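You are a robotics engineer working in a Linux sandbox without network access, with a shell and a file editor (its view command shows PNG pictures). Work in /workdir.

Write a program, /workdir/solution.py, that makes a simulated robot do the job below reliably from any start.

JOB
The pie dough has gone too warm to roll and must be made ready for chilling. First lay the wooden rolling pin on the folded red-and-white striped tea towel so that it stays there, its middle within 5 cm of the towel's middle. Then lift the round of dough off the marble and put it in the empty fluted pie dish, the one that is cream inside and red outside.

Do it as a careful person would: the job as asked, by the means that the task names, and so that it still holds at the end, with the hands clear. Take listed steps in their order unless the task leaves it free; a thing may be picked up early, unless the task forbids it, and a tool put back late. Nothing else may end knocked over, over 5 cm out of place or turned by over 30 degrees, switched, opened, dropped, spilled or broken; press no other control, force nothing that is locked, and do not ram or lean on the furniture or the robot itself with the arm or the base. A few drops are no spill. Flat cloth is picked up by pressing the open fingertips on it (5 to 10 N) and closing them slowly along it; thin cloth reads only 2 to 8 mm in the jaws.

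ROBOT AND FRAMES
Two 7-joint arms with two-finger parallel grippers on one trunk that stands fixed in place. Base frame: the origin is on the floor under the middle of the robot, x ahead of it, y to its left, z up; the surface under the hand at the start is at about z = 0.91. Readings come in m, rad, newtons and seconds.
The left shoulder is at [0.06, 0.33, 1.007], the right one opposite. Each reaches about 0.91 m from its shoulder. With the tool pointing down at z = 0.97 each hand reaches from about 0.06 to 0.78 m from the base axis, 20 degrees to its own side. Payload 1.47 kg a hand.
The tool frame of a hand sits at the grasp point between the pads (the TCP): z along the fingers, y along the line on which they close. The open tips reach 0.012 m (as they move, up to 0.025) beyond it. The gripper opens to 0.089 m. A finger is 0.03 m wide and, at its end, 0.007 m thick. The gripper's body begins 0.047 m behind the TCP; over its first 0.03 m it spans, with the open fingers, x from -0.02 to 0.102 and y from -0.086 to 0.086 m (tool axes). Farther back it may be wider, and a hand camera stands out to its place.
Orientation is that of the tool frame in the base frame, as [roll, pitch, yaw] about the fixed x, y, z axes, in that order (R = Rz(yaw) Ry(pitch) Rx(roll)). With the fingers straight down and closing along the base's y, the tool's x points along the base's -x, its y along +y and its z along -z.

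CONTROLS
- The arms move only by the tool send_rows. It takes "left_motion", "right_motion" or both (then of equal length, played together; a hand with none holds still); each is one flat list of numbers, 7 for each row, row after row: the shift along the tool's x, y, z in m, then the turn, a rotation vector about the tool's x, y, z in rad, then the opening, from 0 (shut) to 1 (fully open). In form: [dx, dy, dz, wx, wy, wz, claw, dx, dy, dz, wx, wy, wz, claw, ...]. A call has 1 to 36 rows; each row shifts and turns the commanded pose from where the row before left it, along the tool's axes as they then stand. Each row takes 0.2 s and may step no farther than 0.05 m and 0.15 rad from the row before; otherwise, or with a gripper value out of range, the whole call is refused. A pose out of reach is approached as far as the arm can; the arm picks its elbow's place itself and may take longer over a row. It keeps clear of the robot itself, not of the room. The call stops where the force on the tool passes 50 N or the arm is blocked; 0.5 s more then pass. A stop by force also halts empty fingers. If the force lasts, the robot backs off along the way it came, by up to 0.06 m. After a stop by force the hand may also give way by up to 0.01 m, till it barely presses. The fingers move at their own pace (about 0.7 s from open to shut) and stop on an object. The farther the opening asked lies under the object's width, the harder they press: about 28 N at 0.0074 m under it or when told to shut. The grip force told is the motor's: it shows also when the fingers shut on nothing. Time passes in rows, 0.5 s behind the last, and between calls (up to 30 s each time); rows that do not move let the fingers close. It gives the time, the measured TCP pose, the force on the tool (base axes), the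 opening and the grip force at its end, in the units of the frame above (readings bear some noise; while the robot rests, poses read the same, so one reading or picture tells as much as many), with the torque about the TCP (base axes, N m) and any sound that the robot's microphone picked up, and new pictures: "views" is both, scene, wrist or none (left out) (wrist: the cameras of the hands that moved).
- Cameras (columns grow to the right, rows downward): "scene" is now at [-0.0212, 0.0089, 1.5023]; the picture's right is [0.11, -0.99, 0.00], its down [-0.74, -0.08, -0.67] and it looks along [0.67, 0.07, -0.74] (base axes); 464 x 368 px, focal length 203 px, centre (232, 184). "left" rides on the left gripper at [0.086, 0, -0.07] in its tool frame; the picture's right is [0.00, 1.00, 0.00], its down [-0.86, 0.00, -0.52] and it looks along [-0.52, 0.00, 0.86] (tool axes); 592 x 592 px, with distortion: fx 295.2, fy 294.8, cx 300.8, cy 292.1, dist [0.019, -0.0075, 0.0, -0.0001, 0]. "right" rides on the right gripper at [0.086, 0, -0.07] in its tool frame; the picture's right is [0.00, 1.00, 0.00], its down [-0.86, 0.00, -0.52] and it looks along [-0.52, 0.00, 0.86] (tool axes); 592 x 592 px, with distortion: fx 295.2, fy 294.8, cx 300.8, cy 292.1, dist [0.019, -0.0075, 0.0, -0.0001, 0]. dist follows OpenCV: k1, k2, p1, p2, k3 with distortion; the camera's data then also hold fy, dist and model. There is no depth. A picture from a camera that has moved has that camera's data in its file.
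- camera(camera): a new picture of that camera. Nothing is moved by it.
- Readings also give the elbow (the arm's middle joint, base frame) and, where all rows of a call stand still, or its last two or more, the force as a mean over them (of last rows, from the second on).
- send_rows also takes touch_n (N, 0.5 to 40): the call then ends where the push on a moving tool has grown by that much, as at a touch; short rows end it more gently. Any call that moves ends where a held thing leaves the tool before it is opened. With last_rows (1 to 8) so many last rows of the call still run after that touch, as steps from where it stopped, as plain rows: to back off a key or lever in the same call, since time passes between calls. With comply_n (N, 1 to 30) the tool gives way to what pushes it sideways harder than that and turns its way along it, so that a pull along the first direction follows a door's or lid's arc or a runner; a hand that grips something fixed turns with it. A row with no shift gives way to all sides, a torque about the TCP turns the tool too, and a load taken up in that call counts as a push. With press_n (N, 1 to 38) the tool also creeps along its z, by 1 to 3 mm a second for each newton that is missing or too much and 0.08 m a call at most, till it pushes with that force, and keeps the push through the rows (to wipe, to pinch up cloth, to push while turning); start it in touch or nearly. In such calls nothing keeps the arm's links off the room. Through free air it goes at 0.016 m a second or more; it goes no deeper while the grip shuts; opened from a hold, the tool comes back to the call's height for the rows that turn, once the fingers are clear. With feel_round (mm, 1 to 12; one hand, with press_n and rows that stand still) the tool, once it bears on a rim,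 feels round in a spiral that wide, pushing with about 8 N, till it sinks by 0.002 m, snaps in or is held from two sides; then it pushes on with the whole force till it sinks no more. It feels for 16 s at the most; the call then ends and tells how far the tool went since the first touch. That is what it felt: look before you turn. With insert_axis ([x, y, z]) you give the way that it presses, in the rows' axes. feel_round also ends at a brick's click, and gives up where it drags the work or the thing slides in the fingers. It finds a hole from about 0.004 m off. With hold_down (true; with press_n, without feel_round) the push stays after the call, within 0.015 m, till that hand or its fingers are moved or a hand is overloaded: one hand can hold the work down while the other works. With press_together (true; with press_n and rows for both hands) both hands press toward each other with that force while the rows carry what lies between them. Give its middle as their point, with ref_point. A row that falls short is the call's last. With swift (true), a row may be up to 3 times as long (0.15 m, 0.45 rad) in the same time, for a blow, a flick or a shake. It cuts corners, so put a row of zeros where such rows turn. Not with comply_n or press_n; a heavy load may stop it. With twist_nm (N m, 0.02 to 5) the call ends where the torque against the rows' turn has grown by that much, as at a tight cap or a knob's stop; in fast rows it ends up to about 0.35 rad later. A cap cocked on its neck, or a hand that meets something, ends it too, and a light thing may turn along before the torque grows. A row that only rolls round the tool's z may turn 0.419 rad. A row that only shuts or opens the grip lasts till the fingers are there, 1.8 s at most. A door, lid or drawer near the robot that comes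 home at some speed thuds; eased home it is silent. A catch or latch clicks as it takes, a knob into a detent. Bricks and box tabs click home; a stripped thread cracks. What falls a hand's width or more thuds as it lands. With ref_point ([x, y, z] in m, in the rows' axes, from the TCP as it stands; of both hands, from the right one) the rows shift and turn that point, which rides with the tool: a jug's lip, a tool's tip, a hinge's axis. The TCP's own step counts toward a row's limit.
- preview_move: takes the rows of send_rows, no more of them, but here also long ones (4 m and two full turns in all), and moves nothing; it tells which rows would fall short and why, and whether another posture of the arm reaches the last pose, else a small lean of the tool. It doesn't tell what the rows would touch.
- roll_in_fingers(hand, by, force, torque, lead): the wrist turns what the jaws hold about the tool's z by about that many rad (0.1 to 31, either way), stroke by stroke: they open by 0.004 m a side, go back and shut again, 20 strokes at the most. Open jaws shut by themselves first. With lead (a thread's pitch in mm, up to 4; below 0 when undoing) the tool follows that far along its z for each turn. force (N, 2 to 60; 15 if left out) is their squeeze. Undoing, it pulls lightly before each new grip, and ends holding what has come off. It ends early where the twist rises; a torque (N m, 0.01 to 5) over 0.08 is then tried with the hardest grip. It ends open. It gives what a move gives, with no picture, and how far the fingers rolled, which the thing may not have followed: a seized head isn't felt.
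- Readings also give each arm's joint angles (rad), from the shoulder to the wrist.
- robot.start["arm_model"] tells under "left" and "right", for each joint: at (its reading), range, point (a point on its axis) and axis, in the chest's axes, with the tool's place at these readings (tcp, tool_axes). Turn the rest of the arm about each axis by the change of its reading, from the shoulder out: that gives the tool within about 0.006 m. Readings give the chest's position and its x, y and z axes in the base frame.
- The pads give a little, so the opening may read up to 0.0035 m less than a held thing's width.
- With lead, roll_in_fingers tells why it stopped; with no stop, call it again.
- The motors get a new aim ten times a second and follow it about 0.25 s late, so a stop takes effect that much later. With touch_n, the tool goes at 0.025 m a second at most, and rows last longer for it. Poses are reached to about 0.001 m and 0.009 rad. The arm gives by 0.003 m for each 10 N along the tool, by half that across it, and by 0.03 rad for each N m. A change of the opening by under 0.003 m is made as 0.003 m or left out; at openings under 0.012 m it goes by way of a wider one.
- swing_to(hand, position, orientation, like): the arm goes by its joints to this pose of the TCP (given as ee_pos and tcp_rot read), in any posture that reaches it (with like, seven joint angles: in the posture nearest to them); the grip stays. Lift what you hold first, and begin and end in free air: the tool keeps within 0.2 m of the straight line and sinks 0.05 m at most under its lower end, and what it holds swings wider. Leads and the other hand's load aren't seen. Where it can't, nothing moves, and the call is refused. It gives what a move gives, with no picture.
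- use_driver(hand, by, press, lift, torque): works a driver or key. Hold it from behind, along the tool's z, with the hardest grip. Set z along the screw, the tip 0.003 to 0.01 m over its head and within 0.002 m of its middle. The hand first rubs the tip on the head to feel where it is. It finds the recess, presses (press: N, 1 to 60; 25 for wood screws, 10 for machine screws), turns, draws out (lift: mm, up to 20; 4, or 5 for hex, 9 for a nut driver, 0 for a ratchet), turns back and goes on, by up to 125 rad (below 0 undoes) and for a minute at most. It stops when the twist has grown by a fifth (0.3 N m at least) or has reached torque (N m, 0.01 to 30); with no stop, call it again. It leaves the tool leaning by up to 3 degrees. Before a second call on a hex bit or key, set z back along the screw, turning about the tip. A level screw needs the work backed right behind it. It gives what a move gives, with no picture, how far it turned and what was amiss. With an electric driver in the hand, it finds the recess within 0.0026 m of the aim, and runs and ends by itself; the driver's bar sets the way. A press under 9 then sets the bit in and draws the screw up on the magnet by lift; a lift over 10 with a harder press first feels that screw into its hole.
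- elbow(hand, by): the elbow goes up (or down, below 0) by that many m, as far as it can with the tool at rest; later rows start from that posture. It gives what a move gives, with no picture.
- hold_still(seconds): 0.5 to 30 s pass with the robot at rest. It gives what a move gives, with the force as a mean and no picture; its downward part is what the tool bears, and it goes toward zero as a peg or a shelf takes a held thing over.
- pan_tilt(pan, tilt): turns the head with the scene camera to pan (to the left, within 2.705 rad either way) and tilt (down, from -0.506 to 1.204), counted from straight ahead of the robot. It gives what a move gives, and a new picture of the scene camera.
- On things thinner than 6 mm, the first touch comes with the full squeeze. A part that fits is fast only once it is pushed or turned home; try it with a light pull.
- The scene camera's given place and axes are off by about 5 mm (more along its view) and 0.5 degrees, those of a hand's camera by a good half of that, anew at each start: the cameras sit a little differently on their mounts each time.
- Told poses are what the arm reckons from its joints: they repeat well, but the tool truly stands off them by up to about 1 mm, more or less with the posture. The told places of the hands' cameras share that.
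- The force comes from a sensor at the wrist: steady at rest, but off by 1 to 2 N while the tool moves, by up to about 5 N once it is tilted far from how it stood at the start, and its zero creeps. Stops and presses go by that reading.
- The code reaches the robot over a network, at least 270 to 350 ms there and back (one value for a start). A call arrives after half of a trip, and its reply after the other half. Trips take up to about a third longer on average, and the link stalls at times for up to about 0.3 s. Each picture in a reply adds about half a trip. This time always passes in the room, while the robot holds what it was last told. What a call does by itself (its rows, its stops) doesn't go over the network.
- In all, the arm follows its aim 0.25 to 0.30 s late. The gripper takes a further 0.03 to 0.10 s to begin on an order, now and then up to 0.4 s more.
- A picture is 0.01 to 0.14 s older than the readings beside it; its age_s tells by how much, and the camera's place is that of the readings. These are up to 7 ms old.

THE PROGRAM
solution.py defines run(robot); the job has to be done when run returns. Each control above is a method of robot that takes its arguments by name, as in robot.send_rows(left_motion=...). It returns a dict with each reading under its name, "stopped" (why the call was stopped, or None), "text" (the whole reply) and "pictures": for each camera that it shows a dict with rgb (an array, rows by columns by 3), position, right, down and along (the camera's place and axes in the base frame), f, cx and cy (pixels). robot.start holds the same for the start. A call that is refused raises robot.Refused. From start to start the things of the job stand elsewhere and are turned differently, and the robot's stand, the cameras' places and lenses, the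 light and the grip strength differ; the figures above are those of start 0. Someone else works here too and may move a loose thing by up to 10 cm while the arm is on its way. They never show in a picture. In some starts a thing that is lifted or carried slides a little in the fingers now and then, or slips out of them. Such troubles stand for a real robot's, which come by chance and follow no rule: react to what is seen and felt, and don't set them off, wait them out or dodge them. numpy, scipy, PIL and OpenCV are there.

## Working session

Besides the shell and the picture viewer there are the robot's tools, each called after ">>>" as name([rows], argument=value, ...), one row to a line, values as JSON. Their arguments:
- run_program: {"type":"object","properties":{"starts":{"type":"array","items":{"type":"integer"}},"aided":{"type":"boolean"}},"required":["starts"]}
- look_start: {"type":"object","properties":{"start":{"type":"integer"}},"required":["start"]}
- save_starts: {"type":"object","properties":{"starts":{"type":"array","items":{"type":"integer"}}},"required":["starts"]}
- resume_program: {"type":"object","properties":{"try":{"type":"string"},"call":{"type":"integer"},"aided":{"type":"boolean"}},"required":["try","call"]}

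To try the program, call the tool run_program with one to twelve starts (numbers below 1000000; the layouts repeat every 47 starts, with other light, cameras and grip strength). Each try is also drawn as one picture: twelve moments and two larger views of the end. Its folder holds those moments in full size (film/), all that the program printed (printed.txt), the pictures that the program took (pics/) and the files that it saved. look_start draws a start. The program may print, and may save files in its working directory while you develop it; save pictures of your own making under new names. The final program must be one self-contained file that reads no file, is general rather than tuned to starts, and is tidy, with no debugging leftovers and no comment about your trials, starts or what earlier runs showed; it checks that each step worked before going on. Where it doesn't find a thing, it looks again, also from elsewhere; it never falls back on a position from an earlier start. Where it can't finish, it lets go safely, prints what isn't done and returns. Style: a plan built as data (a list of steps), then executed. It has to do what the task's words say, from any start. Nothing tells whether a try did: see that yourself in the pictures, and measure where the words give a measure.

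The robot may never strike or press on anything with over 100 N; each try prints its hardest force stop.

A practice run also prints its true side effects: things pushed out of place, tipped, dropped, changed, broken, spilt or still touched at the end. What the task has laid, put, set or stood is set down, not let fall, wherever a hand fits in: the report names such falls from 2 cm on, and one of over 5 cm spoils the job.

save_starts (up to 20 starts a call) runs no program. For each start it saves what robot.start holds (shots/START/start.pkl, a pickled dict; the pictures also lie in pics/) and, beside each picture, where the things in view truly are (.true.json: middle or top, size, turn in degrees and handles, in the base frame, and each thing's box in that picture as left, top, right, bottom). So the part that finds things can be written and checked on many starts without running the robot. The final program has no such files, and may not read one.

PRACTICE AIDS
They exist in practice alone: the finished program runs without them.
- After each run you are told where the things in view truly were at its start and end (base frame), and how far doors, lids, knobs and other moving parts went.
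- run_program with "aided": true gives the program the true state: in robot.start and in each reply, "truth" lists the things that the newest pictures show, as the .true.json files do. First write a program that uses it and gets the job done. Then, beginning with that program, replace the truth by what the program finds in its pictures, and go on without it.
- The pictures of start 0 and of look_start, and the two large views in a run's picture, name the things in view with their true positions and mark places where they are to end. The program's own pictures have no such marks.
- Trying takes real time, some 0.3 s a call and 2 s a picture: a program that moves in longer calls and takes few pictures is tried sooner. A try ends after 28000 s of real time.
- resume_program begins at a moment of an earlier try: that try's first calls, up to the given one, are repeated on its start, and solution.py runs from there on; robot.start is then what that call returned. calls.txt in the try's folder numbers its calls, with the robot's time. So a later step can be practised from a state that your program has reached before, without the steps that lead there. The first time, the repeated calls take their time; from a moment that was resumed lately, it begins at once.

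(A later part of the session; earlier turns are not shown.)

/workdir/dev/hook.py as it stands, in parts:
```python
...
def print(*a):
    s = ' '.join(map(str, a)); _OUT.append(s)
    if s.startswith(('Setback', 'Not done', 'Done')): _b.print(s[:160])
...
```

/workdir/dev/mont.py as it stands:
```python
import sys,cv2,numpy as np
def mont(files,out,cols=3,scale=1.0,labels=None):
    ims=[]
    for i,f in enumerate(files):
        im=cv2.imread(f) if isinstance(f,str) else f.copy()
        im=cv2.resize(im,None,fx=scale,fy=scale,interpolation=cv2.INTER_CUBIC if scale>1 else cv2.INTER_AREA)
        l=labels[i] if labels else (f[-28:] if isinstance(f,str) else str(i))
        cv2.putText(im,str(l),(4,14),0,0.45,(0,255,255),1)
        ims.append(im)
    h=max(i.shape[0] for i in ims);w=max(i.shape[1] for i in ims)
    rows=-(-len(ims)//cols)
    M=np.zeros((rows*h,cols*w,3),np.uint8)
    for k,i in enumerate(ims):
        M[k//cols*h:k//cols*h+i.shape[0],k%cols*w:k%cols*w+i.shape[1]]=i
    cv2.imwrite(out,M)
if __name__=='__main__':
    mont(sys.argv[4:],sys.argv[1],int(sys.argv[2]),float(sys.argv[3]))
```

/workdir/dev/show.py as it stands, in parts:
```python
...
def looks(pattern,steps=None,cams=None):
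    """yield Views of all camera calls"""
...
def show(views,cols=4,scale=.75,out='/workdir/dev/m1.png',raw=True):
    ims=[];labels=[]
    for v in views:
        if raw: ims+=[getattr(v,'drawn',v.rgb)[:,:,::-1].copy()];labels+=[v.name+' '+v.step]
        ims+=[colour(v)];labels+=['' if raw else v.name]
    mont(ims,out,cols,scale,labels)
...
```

>>> run_program(starts=[94,95,96,97,98,99,100,101,102,104,105,106])

```text
start 94: the program ran to its end; ended at 111 s after 49 calls; force stops 0; side effects: none; picture: runs/035_start94/film.png
truly, at the start (base frame, m): rolling pin middle [0.564, -0.131, 0.942], turned -91.0 degrees; folded tea towel middle [0.851, 0.094, 0.918], turned -27.0 degrees; pie dough middle [0.562, -0.079, 0.918]; pie dish middle [0.398, 0.3, 0.932], turned -95.0 degrees; front left hob knob middle [0.438, -0.628, 0.924], turned to 0.0 degrees (shut 0.0, open 180.0)
truly, at the end (base frame, m): rolling pin middle [0.851, 0.094, 0.947], turned -31.0 degrees; folded tea towel middle [0.851, 0.094, 0.918], turned -27.0 degrees; pie dough middle [0.403, 0.302, 0.929]; pie dish middle [0.398, 0.3, 0.932], turned -95.0 degrees; front left hob knob middle [0.438, -0.628, 0.924], turned to 0.0 degrees (shut 0.0, open 180.0); pastry strip middle [0.386, 0.696, 0.916]; pastry strip middle [0.433, 0.696, 0.916]; back left hob knob middle [0.438, -0.718, 0.924], turned to 0.0 degrees (shut 0.0, open 180.0); pastry strip middle [0.477, 0.699, 0.916]; pastry strip middle [0.526, 0.696, 0.916]; oven mode dial middle [0.274, -0.562, 0.817], turned to 0.0 degrees (shut 0.0, open 270.0); back right hob knob middle [0.438, -0.808, 0.924], turned to 0.0 degrees (shut 0.0, open 180.0); baking sheet middle [0.55, 0.698, 0.919], turned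 0.0 degrees
truly, parts that move: front left hob knob turns from 0 (shut) to 180 (open) degrees: 0 at the start, 0 to 0 on the way, 0 at the end; back left hob knob turns from 0 (shut) to 180 (open) degrees: 0 at the start, 0 to 0 on the way, 0 at the end; oven mode dial turns from 0 (shut) to 270 (open) degrees: 0 at the start, 0 to 0 on the way, 0 at the end; back right hob knob turns from 0 (shut) to 180 (open) degrees: 0 at the start, 0 to 0 on the way, 0 at the end; baking unit top drawer slides from 0 (shut) to 420 (open) mm: 0 at the start, 0 to 0 on the way, 0 at the end
Done.

start 95: the program ran to its end; ended at 114 s after 51 calls; force stops 0; side effects: none; picture: runs/035_start95/film.png
truly, at the start (base frame, m): rolling pin middle [0.614, -0.331, 0.942], turned -92.0 degrees; folded tea towel middle [0.935, -0.269, 0.918], turned 28.0 degrees; pie dough middle [0.612, -0.279, 0.918]; pie dish middle [0.536, 0.102, 0.932], turned 172.0 degrees
truly, at the end (base frame, m): rolling pin middle [0.936, -0.264, 0.947], turned -151.0 degrees; folded tea towel middle [0.936, -0.269, 0.918], turned 28.0 degrees; pie dough middle [0.54, 0.098, 0.93]; pie dish middle [0.536, 0.102, 0.932], turned 172.0 degrees; pastry strip middle [0.436, 0.496, 0.916]; pastry strip middle [0.483, 0.496, 0.916]; pastry strip middle [0.527, 0.499, 0.916]; pastry strip middle [0.576, 0.496, 0.916]
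truly, parts that move: baking unit top drawer slides from 0 (shut) to 420 (open) mm: 0 at the start, 0 to 0 on the way, 0 at the end
Done.

start 96: the program ran to its end; ended at 113 s after 51 calls; force stops 0; side effects: none; picture: runs/035_start96/film.png
truly, at the start (base frame, m): rolling pin middle [0.664, -0.181, 0.942], turned -92.0 degrees; folded tea towel middle [0.884, -0.092, 0.918], turned -62.0 degrees; pie dough middle [0.662, -0.129, 0.918]; pie dish middle [0.548, 0.251, 0.932], turned 175.0 degrees
truly, at the end (base frame, m): rolling pin middle [0.882, -0.088, 0.947], turned -126.0 degrees; folded tea towel middle [0.884, -0.092, 0.918], turned -62.0 degrees; pie dough middle [0.539, 0.248, 0.929]; pie dish middle [0.548, 0.251, 0.932], turned 175.0 degrees; pastry strip middle [0.486, 0.646, 0.916]; pastry strip middle [0.533, 0.646, 0.916]; front left hob knob middle [0.538, -0.678, 0.924], turned to 0.0 degrees (shut 0.0, open 180.0); oven mode dial middle [0.374, -0.612, 0.817], turned to 0.0 degrees (shut 0.0, open 270.0); pastry strip middle [0.577, 0.649, 0.916]
truly, parts that move: front left hob knob turns from 0 (shut) to 180 (open) degrees: 0 at the start, 0 to 0 on the way, 0 at the end; oven mode dial turns from 0 (shut) to 270 (open) degrees: 0 at the start, 0 to 0 on the way, 0 at the end; baking unit top drawer slides from 0 (shut) to 420 (open) mm: 0 at the start, 0 to 0 on the way, 0 at the end
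Done.

start 97: the program ran to its end; ended at 109 s after 49 calls; force stops 0; side effects: none; picture: runs/035_start97/film.png
truly, at the start (base frame, m): rolling pin middle [0.614, -0.131, 0.942], turned -91.0 degrees; folded tea towel middle [0.804, -0.198, 0.918], turned 152.0 degrees; pie dough middle [0.612, -0.079, 0.918]; pie dish middle [0.545, 0.313, 0.932], turned -92.0 degrees
truly, at the end (base frame, m): rolling pin middle [0.803, -0.194, 0.947], turned -147.0 degrees; folded tea towel middle [0.804, -0.198, 0.918], turned 152.0 degrees; pie dough middle [0.547, 0.316, 0.93]; pie dish middle [0.545, 0.313, 0.932], turned -92.0 degrees; front left hob knob middle [0.488, -0.628, 0.924], turned to 0.0 degrees (shut 0.0, open 180.0); pastry strip middle [0.436, 0.696, 0.916]; pastry strip middle [0.483, 0.696, 0.916]; back left hob knob middle [0.488, -0.718, 0.924], turned to 0.0 degrees (shut 0.0, open 180.0); pastry strip middle [0.527, 0.699, 0.916]; oven mode dial middle [0.324, -0.562, 0.817], turned to 0.0 degrees (shut 0.0, open 270.0)
truly, parts that move: front left hob knob turns from 0 (shut) to 180 (open) degrees: 0 at the start, 0 to 0 on the way, 0 at the end; back left hob knob turns from 0 (shut) to 180 (open) degrees: 0 at the start, 0 to 0 on the way, 0 at the end; oven mode dial turns from 0 (shut) to 270 (open) degrees: 0 at the start, 0 to 0 on the way, 0 at the end; baking unit top drawer slides from 0 (shut) to 420 (open) mm: 0 at the start, 0 to 0 on the way, 0 at the end
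Done.

start 98: the program ran to its end; ended at 112 s after 51 calls; force stops 0; side effects: none; picture: runs/035_start98/film.png
truly, at the start (base frame, m): rolling pin middle [0.614, -0.181, 0.942], turned -92.0 degrees; folded tea towel middle [0.855, -0.3, 0.918], turned -117.0 degrees; pie dough middle [0.612, -0.129, 0.918]; pie dish middle [0.529, 0.252, 0.932], turned -90.0 degrees
truly, at the end (base frame, m): rolling pin middle [0.851, -0.295, 0.947], turned -161.0 degrees; folded tea towel middle [0.855, -0.3, 0.918], turned -117.0 degrees; pie dough middle [0.526, 0.256, 0.929]; pie dish middle [0.529, 0.252, 0.932], turned -90.0 degrees; pastry strip middle [0.436, 0.646, 0.916]; pastry strip middle [0.483, 0.646, 0.916]; front left hob knob middle [0.488, -0.678, 0.924], turned to 0.0 degrees (shut 0.0, open 180.0); pastry strip middle [0.527, 0.649, 0.916]; back left hob knob middle [0.488, -0.768, 0.924], turned to 0.0 degrees (shut 0.0, open 180.0); oven mode dial middle [0.324, -0.612, 0.817], turned to 0.0 degrees (shut 0.0, open 270.0); pastry strip middle [0.576, 0.646, 0.916]
truly, parts that move: front left hob knob turns from 0 (shut) to 180 (open) degrees: 0 at the start, 0 to 0 on the way, 0 at the end; back left hob knob turns from 0 (shut) to 180 (open) degrees: 0 at the start, 0 to 0 on the way, 0 at the end; oven mode dial turns from 0 (shut) to 270 (open) degrees: 0 at the start, 0 to 0 on the way, 0 at the end; baking unit top drawer slides from 0 (shut) to 420 (open) mm: 0 at the start, 0 to 0 on the way, 0 at the end
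Done.

start 99: the program ran to its end; ended at 115 s after 51 calls; force stops 0; side effects: none; picture: runs/035_start99/film.png
truly, at the start (base frame, m): rolling pin middle [0.564, -0.281, 0.942], turned -92.0 degrees; folded tea towel middle [0.9, -0.272, 0.918], turned 76.0 degrees; pie dough middle [0.562, -0.229, 0.918]; pie dish middle [0.458, 0.137, 0.932], turned 173.0 degrees
truly, at the end (base frame, m): rolling pin middle [0.901, -0.266, 0.947], turned -137.0 degrees; folded tea towel middle [0.901, -0.272, 0.918], turned 76.0 degrees; pie dough middle [0.458, 0.133, 0.929]; pie dish middle [0.458, 0.137, 0.932], turned 173.0 degrees; pastry strip middle [0.386, 0.546, 0.916]; pastry strip middle [0.433, 0.546, 0.916]; pastry strip middle [0.477, 0.549, 0.916]; pastry strip middle [0.526, 0.546, 0.916]; baking sheet middle [0.55, 0.548, 0.919], turned 0.0 degrees; front left hob knob middle [0.438, -0.778, 0.924], turned to 0.0 degrees (shut 0.0, open 180.0); pastry strip middle [0.574, 0.543, 0.916]
truly, parts that move: front left hob knob turns from 0 (shut) to 180 (open) degrees: 0 at the start, 0 to 0 on the way, 0 at the end; baking unit top drawer slides from 0 (shut) to 420 (open) mm: 0 at the start, 0 to 0 on the way, 0 at the end; baking unit middle drawer slides from 0 (shut) to 420 (open) mm: 0 at the start, 0 to 0 on the way, 0 at the end
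Done.

start 100: the program ran to its end; ended at 89 s after 50 calls; force stops 0; side effects: none; picture: runs/035_start100/film.png
truly, at the start (base frame, m): rolling pin middle [0.614, -0.131, 0.942], turned -92.0 degrees; folded tea towel middle [0.872, -0.036, 0.918], turned 145.0 degrees; pie dough middle [0.612, -0.079, 0.918]; pie dish middle [0.525, 0.298, 0.932], turned -163.0 degrees
truly, at the end (base frame, m): rolling pin middle [0.614, -0.131, 0.942], turned -92.0 degrees; folded tea towel middle [0.872, -0.036, 0.918], turned 145.0 degrees; pie dough middle [0.612, -0.079, 0.918]; pie dish middle [0.525, 0.298, 0.932], turned -163.0 degrees; front left hob knob middle [0.488, -0.628, 0.924], turned to 0.0 degrees (shut 0.0, open 180.0); pastry strip middle [0.436, 0.696, 0.916]; pastry strip middle [0.483, 0.696, 0.916]; back left hob knob middle [0.488, -0.718, 0.924], turned to 0.0 degrees (shut 0.0, open 180.0); pastry strip middle [0.527, 0.699, 0.916]; oven mode dial middle [0.324, -0.562, 0.817], turned to 0.0 degrees (shut 0.0, open 270.0)
truly, parts that move: front left hob knob turns from 0 (shut) to 180 (open) degrees: 0 at the start, 0 to 0 on the way, 0 at the end; back left hob knob turns from 0 (shut) to 180 (open) degrees: 0 at the start, 0 to 0 on the way, 0 at the end; oven mode dial turns from 0 (shut) to 270 (open) degrees: 0 at the start, 0 to 0 on the way, 0 at the end; baking unit top drawer slides from 0 (shut) to 420 (open) mm: 0 at the start, 0 to 0 on the way, 0 at the end
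Setback while trying to lay the rolling pin on the tea towel: the pin is not where it was.
Setback while trying to lay the rolling pin on the tea towel: the pin is not where it was.
Setback while trying to lay the rolling pin on the tea towel: the pin is not where it was.
Setback while trying to lay the rolling pin on the tea towel: the pin is not where it was.
Not done: lay the rolling pin on the tea towel; put the dough in the pie dish; make sure that the pin has stayed on the towel.

start 101: the program ran to its end; ended at 115 s after 51 calls; force stops 0; side effects: none; picture: runs/035_start101/film.png
truly, at the start (base frame, m): rolling pin middle [0.664, -0.131, 0.942], turned -92.0 degrees; folded tea towel middle [0.867, -0.08, 0.918], turned 36.0 degrees; pie dough middle [0.662, -0.079, 0.918]; pie dish middle [0.519, 0.34, 0.932], turned 105.0 degrees; front left hob knob middle [0.538, -0.628, 0.924], turned to 0.0 degrees (shut 0.0, open 180.0); back left hob knob middle [0.538, -0.718, 0.924], turned to 0.0 degrees (shut 0.0, open 180.0); oven mode dial middle [0.374, -0.562, 0.817], turned to 0.0 degrees (shut 0.0, open 270.0); back right hob knob middle [0.538, -0.808, 0.924], turned to 0.0 degrees (shut 0.0, open 180.0); front right hob knob middle [0.538, -0.898, 0.924], turned to 0.0 degrees (shut 0.0, open 180.0)
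truly, at the end (base frame, m): rolling pin middle [0.868, -0.076, 0.947], turned -122.0 degrees; folded tea towel middle [0.867, -0.08, 0.918], turned 36.0 degrees; pie dough middle [0.52, 0.352, 0.93]; pie dish middle [0.519, 0.34, 0.932], turned 105.0 degrees; pastry strip middle [0.486, 0.696, 0.916]; front left hob knob middle [0.538, -0.628, 0.924], turned to 0.0 degrees (shut 0.0, open 180.0); pastry strip middle [0.533, 0.696, 0.916]; back left hob knob middle [0.538, -0.718, 0.924], turned to 0.0 degrees (shut 0.0, open 180.0); oven mode dial middle [0.374, -0.562, 0.817], turned to 0.0 degrees (shut 0.0, open 270.0)
truly, parts that move: front left hob knob turns from 0 (shut) to 180 (open) degrees: 0 at the start, 0 to 0 on the way, 0 at the end; back left hob knob turns from 0 (shut) to 180 (open) degrees: 0 at the start, 0 to 0 on the way, 0 at the end; oven mode dial turns from 0 (shut) to 270 (open) degrees: 0 at the start, 0 to 0 on the way, 0 at the end; back right hob knob turns from 0 (shut) to 180 (open) degrees: 0 at the start, 0 to 0 on the way, 0 at the end; front right hob knob turns from 0 (shut) to 180 (open) degrees: 0 at the start, 0 to 0 on the way, 0 at the end; baking unit top drawer slides from 0 (shut) to 420 (open) mm: 0 at the start, 0 to 0 on the way, 0 at the end
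Done.

start 102: the program ran to its end; ended at 103 s after 49 calls; force stops 0; side effects: none; picture: runs/035_start102/film.png
truly, at the start (base frame, m): rolling pin middle [0.614, -0.131, 0.942], turned -92.0 degrees; folded tea towel middle [0.838, -0.235, 0.918], turned -129.0 degrees; pie dough middle [0.612, -0.079, 0.918]; pie dish middle [0.474, 0.311, 0.932], turned 178.0 degrees; front left hob knob middle [0.488, -0.628, 0.924], turned to 0.0 degrees (shut 0.0, open 180.0); back left hob knob middle [0.488, -0.718, 0.924], turned to 0.0 degrees (shut 0.0, open 180.0); back right hob knob middle [0.488, -0.808, 0.924], turned to 0.0 degrees (shut 0.0, open 180.0); oven mode dial middle [0.324, -0.562, 0.817], turned to 0.0 degrees (shut 0.0, open 270.0); front right hob knob middle [0.488, -0.898, 0.924], turned to 0.0 degrees (shut 0.0, open 180.0)
truly, at the end (base frame, m): rolling pin middle [0.841, -0.236, 0.947], turned -157.0 degrees; folded tea towel middle [0.838, -0.235, 0.918], turned -129.0 degrees; pie dough middle [0.475, 0.311, 0.93]; pie dish middle [0.474, 0.311, 0.932], turned 178.0 degrees; front left hob knob middle [0.488, -0.628, 0.924], turned to 0.0 degrees (shut 0.0, open 180.0); pastry strip middle [0.436, 0.696, 0.916]; pastry strip middle [0.483, 0.696, 0.916]; back left hob knob middle [0.488, -0.718, 0.924], turned to 0.0 degrees (shut 0.0, open 180.0); pastry strip middle [0.527, 0.699, 0.916]; oven mode dial middle [0.324, -0.562, 0.817], turned to 0.0 degrees (shut 0.0, open 270.0)
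truly, parts that move: front left hob knob turns from 0 (shut) to 180 (open) degrees: 0 at the start, 0 to 0 on the way, 0 at the end; back left hob knob turns from 0 (shut) to 180 (open) degrees: 0 at the start, 0 to 0 on the way, 0 at the end; back right hob knob turns from 0 (shut) to 180 (open) degrees: 0 at the start, 0 to 0 on the way, 0 at the end; oven mode dial turns from 0 (shut) to 270 (open) degrees: 0 at the start, 0 to 0 on the way, 0 at the end; front right hob knob turns from 0 (shut) to 180 (open) degrees: 0 at the start, 0 to 0 on the way, 0 at the end; baking unit top drawer slides from 0 (shut) to 420 (open) mm: 0 at the start, 0 to 0 on the way, 0 at the end
Done.

start 104: the program ran to its end; ended at 120 s after 51 calls; force stops 0; side effects: none; picture: runs/035_start104/film.png
truly, at the start (base frame, m): rolling pin middle [0.564, -0.281, 0.942], turned -92.0 degrees; folded tea towel middle [0.858, -0.232, 0.918], turned -6.0 degrees; pie dough middle [0.562, -0.229, 0.918]; pie dish middle [0.473, 0.209, 0.932], turned -11.0 degrees; flour bowl middle [0.73, 0.18, 0.944], turned -90.0 degrees
truly, at the end (base frame, m): rolling pin middle [0.857, -0.23, 0.947], turned -122.0 degrees; folded tea towel middle [0.858, -0.232, 0.918], turned -6.0 degrees; pie dough middle [0.459, 0.196, 0.929]; pie dish middle [0.473, 0.209, 0.932], turned -11.0 degrees; pastry strip middle [0.386, 0.546, 0.916]; pastry strip middle [0.433, 0.546, 0.916]; pastry strip middle [0.477, 0.549, 0.916]; pastry strip middle [0.526, 0.546, 0.916]; baking sheet middle [0.55, 0.548, 0.919], turned 0.0 degrees; front left hob knob middle [0.438, -0.778, 0.924], turned to 0.0 degrees (shut 0.0, open 180.0); pastry strip middle [0.574, 0.543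, 0.916]
truly, parts that move: front left hob knob turns from 0 (shut) to 180 (open) degrees: 0 at the start, 0 to 0 on the way, 0 at the end; baking unit top drawer slides from 0 (shut) to 420 (open) mm: 0 at the start, 0 to 0 on the way, 0 at the end
Done.

start 105: the program ran to its end; ended at 104 s after 49 calls; force stops 0; side effects: none; picture: runs/035_start105/film.png
truly, at the start (base frame, m): rolling pin middle [0.664, -0.081, 0.942], turned -91.0 degrees; folded tea towel middle [0.889, 0.128, 0.918], turned 66.0 degrees; pie dough middle [0.662, -0.029, 0.918]; pie dish middle [0.54, 0.375, 0.932], turned 64.0 degrees
truly, at the end (base frame, m): rolling pin middle [0.898, 0.121, 0.947], turned -52.0 degrees; folded tea towel middle [0.89, 0.127, 0.918], turned 66.0 degrees; pie dough middle [0.544, 0.377, 0.93]; pie dish middle [0.54, 0.375, 0.932], turned 64.0 degrees; front left hob knob middle [0.538, -0.578, 0.924], turned to 0.0 degrees (shut 0.0, open 180.0); back left hob knob middle [0.538, -0.668, 0.924], turned to 0.0 degrees (shut 0.0, open 180.0); pastry strip middle [0.486, 0.746, 0.916]; oven mode dial middle [0.374, -0.512, 0.817], turned to 0.0 degrees (shut 0.0, open 270.0)
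truly, parts that move: front left hob knob turns from 0 (shut) to 180 (open) degrees: 0 at the start, 0 to 0 on the way, 0 at the end; back left hob knob turns from 0 (shut) to 180 (open) degrees: 0 at the start, 0 to 0 on the way, 0 at the end; oven mode dial turns from 0 (shut) to 270 (open) degrees: 0 at the start, 0 to 0 on the way, 0 at the end; baking unit top drawer slides from 0 (shut) to 420 (open) mm: 0 at the start, 0 to 0 on the way, 0 at the end
Done.

start 106: the program ran to its end; ended at 116 s after 53 calls; force stops 0; side effects: none; picture: runs/035_start106/film.png
truly, at the start (base frame, m): rolling pin middle [0.614, -0.181, 0.942], turned -92.0 degrees; folded tea towel middle [0.848, -0.321, 0.918], turned -18.0 degrees; pie dough middle [0.612, -0.129, 0.918]; pie dish middle [0.471, 0.336, 0.932], turned 90.0 degrees
truly, at the end (base frame, m): rolling pin middle [0.854, -0.321, 0.947], turned -167.0 degrees; folded tea towel middle [0.848, -0.322, 0.918], turned -18.0 degrees; pie dough middle [0.478, 0.346, 0.93]; pie dish middle [0.471, 0.336, 0.932], turned 90.0 degrees; pastry strip middle [0.436, 0.646, 0.916]; pastry strip middle [0.483, 0.646, 0.916]; front left hob knob middle [0.488, -0.678, 0.924], turned to 0.0 degrees (shut 0.0, open 180.0); pastry strip middle [0.527, 0.649, 0.916]; back left hob knob middle [0.488, -0.768, 0.924], turned to 0.0 degrees (shut 0.0, open 180.0); oven mode dial middle [0.324, -0.612, 0.817], turned to 0.0 degrees (shut 0.0, open 270.0); pastry strip middle [0.576, 0.646, 0.916]
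truly, parts that move: front left hob knob turns from 0 (shut) to 180 (open) degrees: 0 at the start, 0 to 0 on the way, 0 at the end; oven mode dial turns from 0 (shut) to 270 (open) degrees: 0 at the start, 0 to 0 on the way, 0 at the end; back left hob knob turns from 0 (shut) to 180 (open) degrees: 0 at the start, 0 to 0 on the way, 0 at the end; baking unit top drawer slides from 0 (shut) to 420 (open) mm: 0 at the start, 0 to 0 on the way, 0 at the end
Done.
```

```bash
cd /workdir && grep -v '^  ' runs/035_start100/debug.txt | cut -c1-200 | head -14; cd dev; python3 - <<'E'
from show import *
vs=[v for v in looks('035_start100',['size_up_pin','reach_for_pin','size_up_towel'])]
print([(v.name,v.step,v.cam,v.tint.round(3)) for v in vs])
show(vs[:4],4,.75)
E
```

```text
survey@4 [0.7s] pin [ 0.628 -0.127  0.94 ] az84.0 r0.0 | towel [ 0.868 -0.037  0.927] | dough [ 0.59  -0.076  0.928] | dish [0.542 0.3   0.918] | lead None
pin_is_laid@4 [0.0s] pin [ 0.628 -0.127  0.94 ] az84.0 r0.0 | towel [ 0.868 -0.037  0.927] | dough [ 0.59  -0.076  0.928] | dish [0.542 0.3   0.918] | lead None
size_up_towel@8 [0.3s] pin [ 0.628 -0.127  0.94 ] az84.0 r0.0 | towel [ 0.874 -0.032  0.927] | dough [ 0.59  -0.076  0.928] | dish [0.542 0.3   0.918] | lead None
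size_up_pin@10 [0.5s] pin [ 0.62  -0.133  0.942] az88.3 r3.8 | towel [ 0.874 -0.032  0.927] | dough [ 0.618 -0.082  0.928] | dish [0.542 0.3   0.918] | lead 0.03
reach_for_pin@12 [0.1s] pin [ 0.62  -0.133  0.942] az88.3 r3.8 | towel [ 0.874 -0.032  0.927] | dough [ 0.618 -0.082  0.928] | dish [0.542 0.3   0.918] | lead 0.03
Setback while trying to lay the rolling pin on the tea towel: the pin is not where it was.
survey@16 [0.7s] pin [ 0.627 -0.126  0.94 ] az84.0 r0.0 | towel [ 0.869 -0.036  0.927] | dough [ 0.618 -0.082  0.928] | dish [0.542 0.3   0.918] | lead 0.03
pin_is_laid@16 [0.0s] pin [ 0.627 -0.126  0.94 ] az84.0 r0.0 | towel [ 0.869 -0.036  0.927] | dough [ 0.618 -0.082  0.928] | dish [0.542 0.3   0.918] | lead 0.03
size_up_towel@20 [0.3s] pin [ 0.627 -0.126  0.94 ] az84.0 r0.0 | towel [ 0.874 -0.034  0.927] | dough [ 0.618 -0.082  0.928] | dish [0.542 0.3   0.918] | lead 0.03
size_up_pin@22 [0.5s] pin [ 0.619 -0.133  0.942] az88.3 r3.8 | towel [ 0.874 -0.034  0.927] | dough [ 0.618 -0.081  0.928] | dish [0.542 0.3   0.918] | lead 0.03
reach_for_pin@24 [0.0s] pin [ 0.619 -0.133  0.942] az88.3 r3.8 | towel [ 0.874 -0.034  0.927] | dough [ 0.618 -0.081  0.928] | dish [0.542 0.3   0.918] | lead 0.03
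Setback while trying to lay the rolling pin on the tea towel: the pin is not where it was.
survey@27 [0.7s] pin [ 0.62  -0.113  0.94 ] az88.0 r0.0 | towel [ 0.872 -0.04   0.927] | dough [ 0.618 -0.081  0.928] | dish [0.542 0.3   0.918] | lead 0.03
pin_is_laid@27 [0.0s] pin [ 0.62  -0.113  0.94 ] az88.0 r0.0 | towel [ 0.872 -0.04   0.927] | dough [ 0.618 -0.081  0.928] | dish [0.542 0.3   0.918] | lead 0.03
[('035_100@6', 'size_up_towel', 'scene', array([0.022, 0.022], dtype=float32)), ('035_100@8', 'size_up_towel', 'right', array([0.053, 0.041], dtype=float32)), ('035_100@10', 'size_up_pin', 'right', array([0.056, 0.042], dtype=float32)), ('035_100@12', 'reach_for_pin', 'right', array([0.061, 0.04 ], dtype=float32)), ('035_100@18', 'size_up_towel', 'scene', array([0.022, 0.022], dtype=float32)), ('035_100@20', 'size_up_towel', 'right', array([0.052, 0.041], dtype=float32)), ('035_100@22', 'size_up_pin', 'right', array([0.057, 0.042], dtype=float32)), ('035_100@24', 'reach_for_pin', 'right', array([0.06, 0.04], dtype=float32)), ('035_100@30', 'size_up_towel', 'scene', array([0.022, 0.022], dtype=float32)), ('035_100@32', 'size_up_towel', 'right', array([0.052, 0.041], dtype=float32)), ('035_100@34', 'size_up_pin', 'right', array([0.057, 0.042], dtype=float32)), ('035_100@36', 'reach_for_pin', 'right', array([0.061, 0.04 ], dtype=float32)), ('035_100@42', 'size_up_towel', 'scene', array([0.022, 0.022], dtype=float32)), ('035_100@44', 'size_up_towel', 'right', array([0.052, 0.041], dtype=float32)), ('035_100@46', 'size_up_pin', 'right', array([0.057, 0.041], dtype=float32)), ('035_100@48', 'reach_for_pin', 'right', array([0.06, 0.04], dtype=float32))]
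```

View /workdir/dev/m1.png

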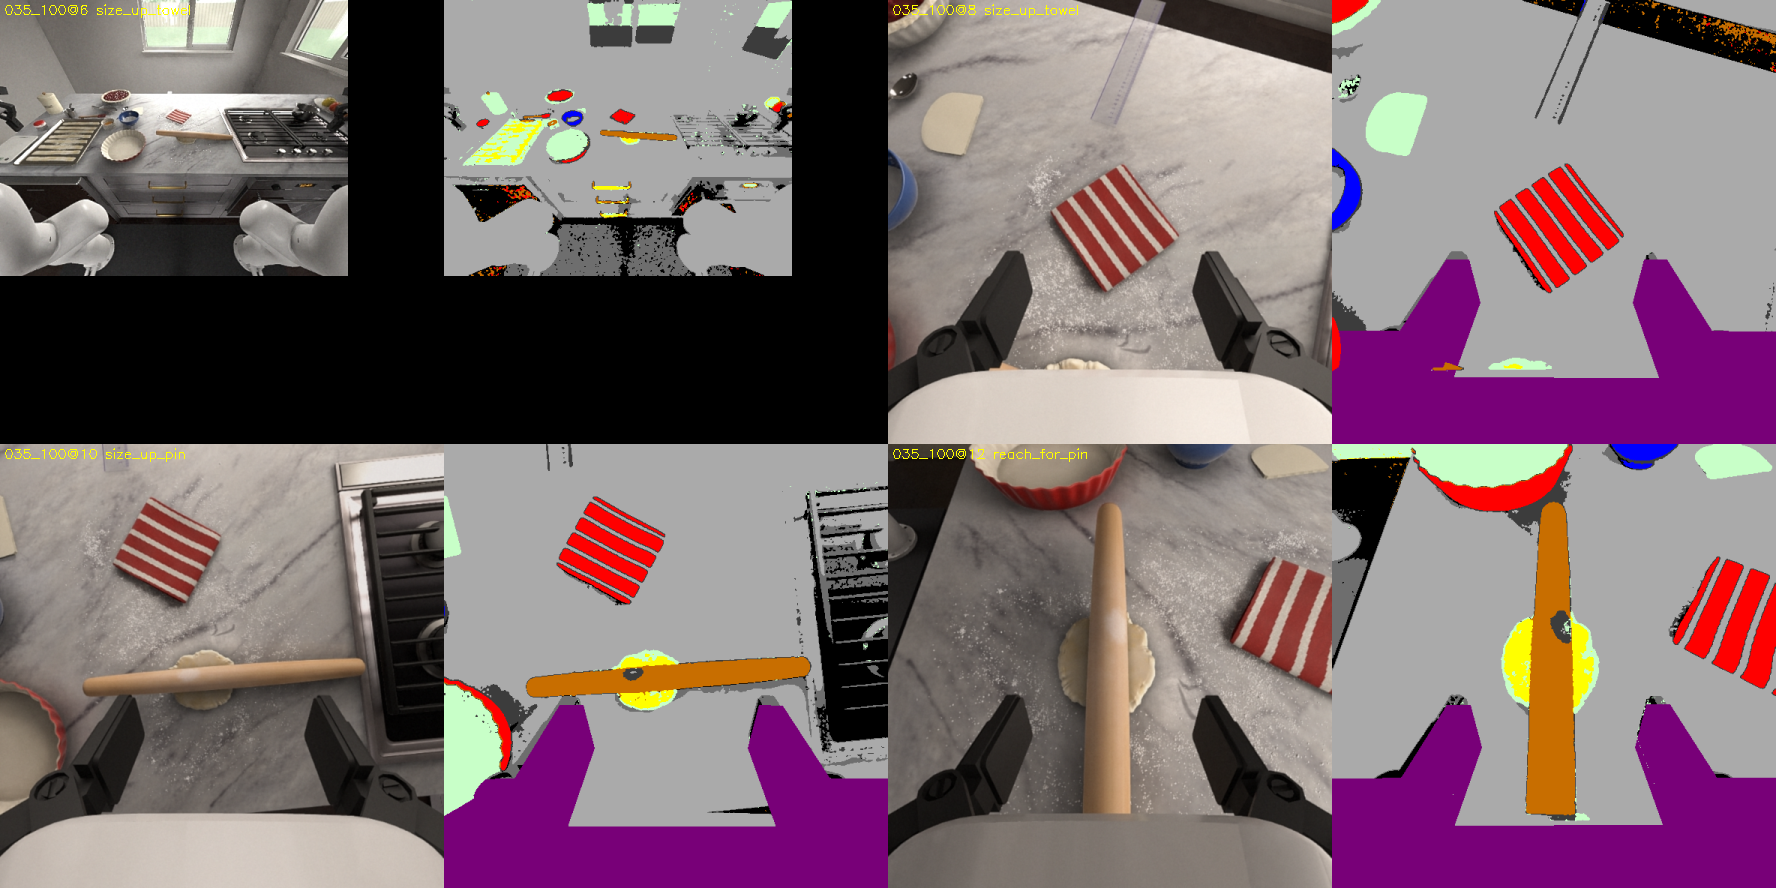

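```bash
cd /workdir/dev && cat > t15.py <<'E'
from show import *
from multiprocessing import Pool
cv2.setNumThreads(1)
def work(run):
    for v in looks(run,['reach_for_pin']):
        f=glob.glob('/workdir/runs/'+v.run+'/pics/000_'+v.cam+'.png')[0]
        rgb=cv2.GaussianBlur(v.rgb.astype(np.float32),(0,0),.8)+6
        red=np.log(rgb[...,0]/rgb[...,1])-v.tint[0]
        c=int(v.centre[0]);col=red[:,c-8:c+8].mean(1)
        rows=np.flatnonzero(col[:570]>0.09)
        top=np.argmax(v.hidden[:,c])
        H=v.e['hands'][v.cam];R=Rotation.from_euler('xyz',H[1]).as_matrix()
        return (v.name,v.cam,int(top),int(rows.max()) if len(rows) else -1,np.round(R.T@(v.position-H[0]),4),v.focal.round(0))
runs=[r.split('/')[-1] for r in sorted(glob.glob('/workdir/runs/0[23][0-9]*'))]
seen_={}
for r in runs: seen_[r.split('start')[1]]=r
o=[x for x in Pool(os.cpu_count()).map(work,list(seen_.values())) if x]
for x in sorted(o,key=lambda x:x[2]-x[3]): print(x[0],x[1],x[2],x[3],x[2]-x[3],x[4],x[5])
E
python3 t15.py
```

```text
023_14@12 left 493 569 -76 [ 0.0862  0.0006 -0.0706] [295. 295.]
031_29@12 right 495 567 -72 [ 0.086  -0.0004 -0.0697] [295. 295.]
031_70@12 right 498 569 -71 [ 0.0849 -0.0007 -0.0683] [295. 295.]
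025_20@13 right 498 567 -69 [ 0.0864 -0.0003 -0.0692] [295. 295.]
035_104@12 right 497 565 -68 [ 0.0868 -0.0007 -0.0697] [295. 295.]
033_52@12 right 500 557 -57 [ 0.0859 -0.0003 -0.0689] [295. 295.]
035_106@12 right 494 549 -55 [ 0.0857 -0.0003 -0.0696] [295. 295.]
035_102@12 right 498 552 -54 [ 0.0857  0.     -0.0689] [295. 295.]
023_11@12 left 493 545 -52 [ 0.0845 -0.0007 -0.0689] [295. 295.]
032_61@12 left 492 544 -52 [ 0.0848  0.     -0.0697] [295. 295.]
032_66@13 left 493 545 -52 [ 0.0862  0.0005 -0.0704] [295. 295.]
035_105@12 left 492 542 -50 [ 0.0857  0.0005 -0.07  ] [295. 295.]
032_47@12 left 492 539 -47 [ 0.0862  0.0003 -0.0706] [295. 295.]
031_53@12 right 498 544 -46 [ 0.0862 -0.0005 -0.0694] [295. 295.]
033_26@14 left 495 540 -45 [ 0.0859  0.0006 -0.0697] [295. 295.]
024_21@12 right 499 542 -43 [ 0.0863 -0.0004 -0.0692] [295. 295.]
030_7@12 right 499 540 -41 [ 0.0861  0.0001 -0.069 ] [295. 295.]
030_3@12 right 499 540 -41 [ 0.0862 -0.0004 -0.0689] [295. 295.]
033_67@13 right 498 536 -38 [ 0.0858 -0.     -0.069 ] [295. 295.]
032_63@12 left 489 524 -35 [ 0.0843 -0.0003 -0.0698] [295. 295.]
035_96@12 right 499 534 -35 [ 0.0857 -0.0003 -0.0687] [295. 295.]
031_68@12 right 499 531 -32 [ 0.0865 -0.0006 -0.0693] [295. 295.]
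035_98@12 right 498 530 -32 [ 0.0864 -0.0004 -0.0694] [295. 295.]
031_28@12 right 499 530 -31 [ 0.0864 -0.0006 -0.069 ] [295. 295.]
032_64@12 right 498 528 -30 [ 0.0856 -0.0001 -0.0688] [295. 295.]
032_65@12 right 496 526 -30 [ 0.0854 -0.0001 -0.0691] [295. 295.]
023_12@12 right 503 530 -27 [ 0.0861 -0.     -0.0682] [295. 295.]
030_6@12 right 499 526 -27 [ 0.0866 -0.0006 -0.0693] [295. 295.]
035_101@12 right 496 523 -27 [ 0.0862 -0.0002 -0.0697] [295. 295.]
033_27@12 right 498 524 -26 [ 0.0863 -0.0002 -0.0693] [295. 295.]
032_58@12 left 492 518 -26 [ 0.086   0.0003 -0.0704] [295. 295.]
032_51@12 right 500 525 -25 [ 0.086  -0.0001 -0.0685] [295. 295.]
035_99@12 right 498 523 -25 [ 0.0866 -0.0004 -0.0695] [295. 295.]
032_59@12 right 496 518 -22 [ 0.0854 -0.0002 -0.0693] [295. 295.]
024_22@12 right 496 517 -21 [ 0.0844  0.     -0.0689] [295. 295.]
025_25@12 right 500 521 -21 [ 0.0863 -0.     -0.069 ] [295. 295.]
025_15@12 right 499 519 -20 [ 0.0863 -0.0006 -0.0692] [295. 295.]
031_74@12 right 499 516 -17 [ 0.0863  0.0001 -0.0691] [295. 295.]
024_19@12 right 493 508 -15 [ 0.0855 -0.     -0.0701] [295. 295.]
035_97@12 right 501 515 -14 [ 0.0869 -0.0004 -0.0691] [295. 295.]
032_71@12 right 501 514 -13 [ 0.0859 -0.0005 -0.0686] [295. 295.]
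023_17@13 left 493 505 -12 [ 0.0859 -0.     -0.0702] [295. 295.]
023_13@12 right 500 510 -10 [ 0.0859 -0.0002 -0.0686] [295. 295.]
023_10@12 right 499 504 -5 [ 0.0858  0.     -0.0688] [295. 295.]
035_94@12 left 493 498 -5 [ 0.0852 -0.     -0.0698] [295. 295.]
035_95@12 right 499 503 -4 [ 0.0864 -0.0006 -0.0692] [295. 295.]
030_5@12 right 503 499 4 [ 0.0864 -0.0002 -0.0684] [295. 295.]
032_48@12 right 500 495 5 [ 0.086   0.     -0.0688] [295. 295.]
035_100@12 right 508 493 15 [ 0.0875 -0.0002 -0.0678] [295. 295.]
034_54@12 right 495 444 51 [ 0.0862  0.0001 -0.07  ] [295. 295.]
034_50@12 right 500 430 70 [ 0.0865 -0.0001 -0.0691] [295. 295.]
034_57@12 right 499 298 201 [ 0.0863 -0.0005 -0.069 ] [295. 295.]
034_49@12 right 498 67 431 [ 0.0862 -0.0008 -0.0692] [295. 295.]
034_62@12 right 499 32 467 [ 0.0863 -0.0004 -0.0692] [295. 295.]
034_55@12 right 496 -1 497 [ 0.0864 -0.0004 -0.0696] [295. 295.]
034_60@12 right 498 -1 499 [ 0.0863 -0.0003 -0.0694] [295. 295.]
034_69@12 right 498 -1 499 [ 0.086  -0.0005 -0.0691] [295. 295.]
```

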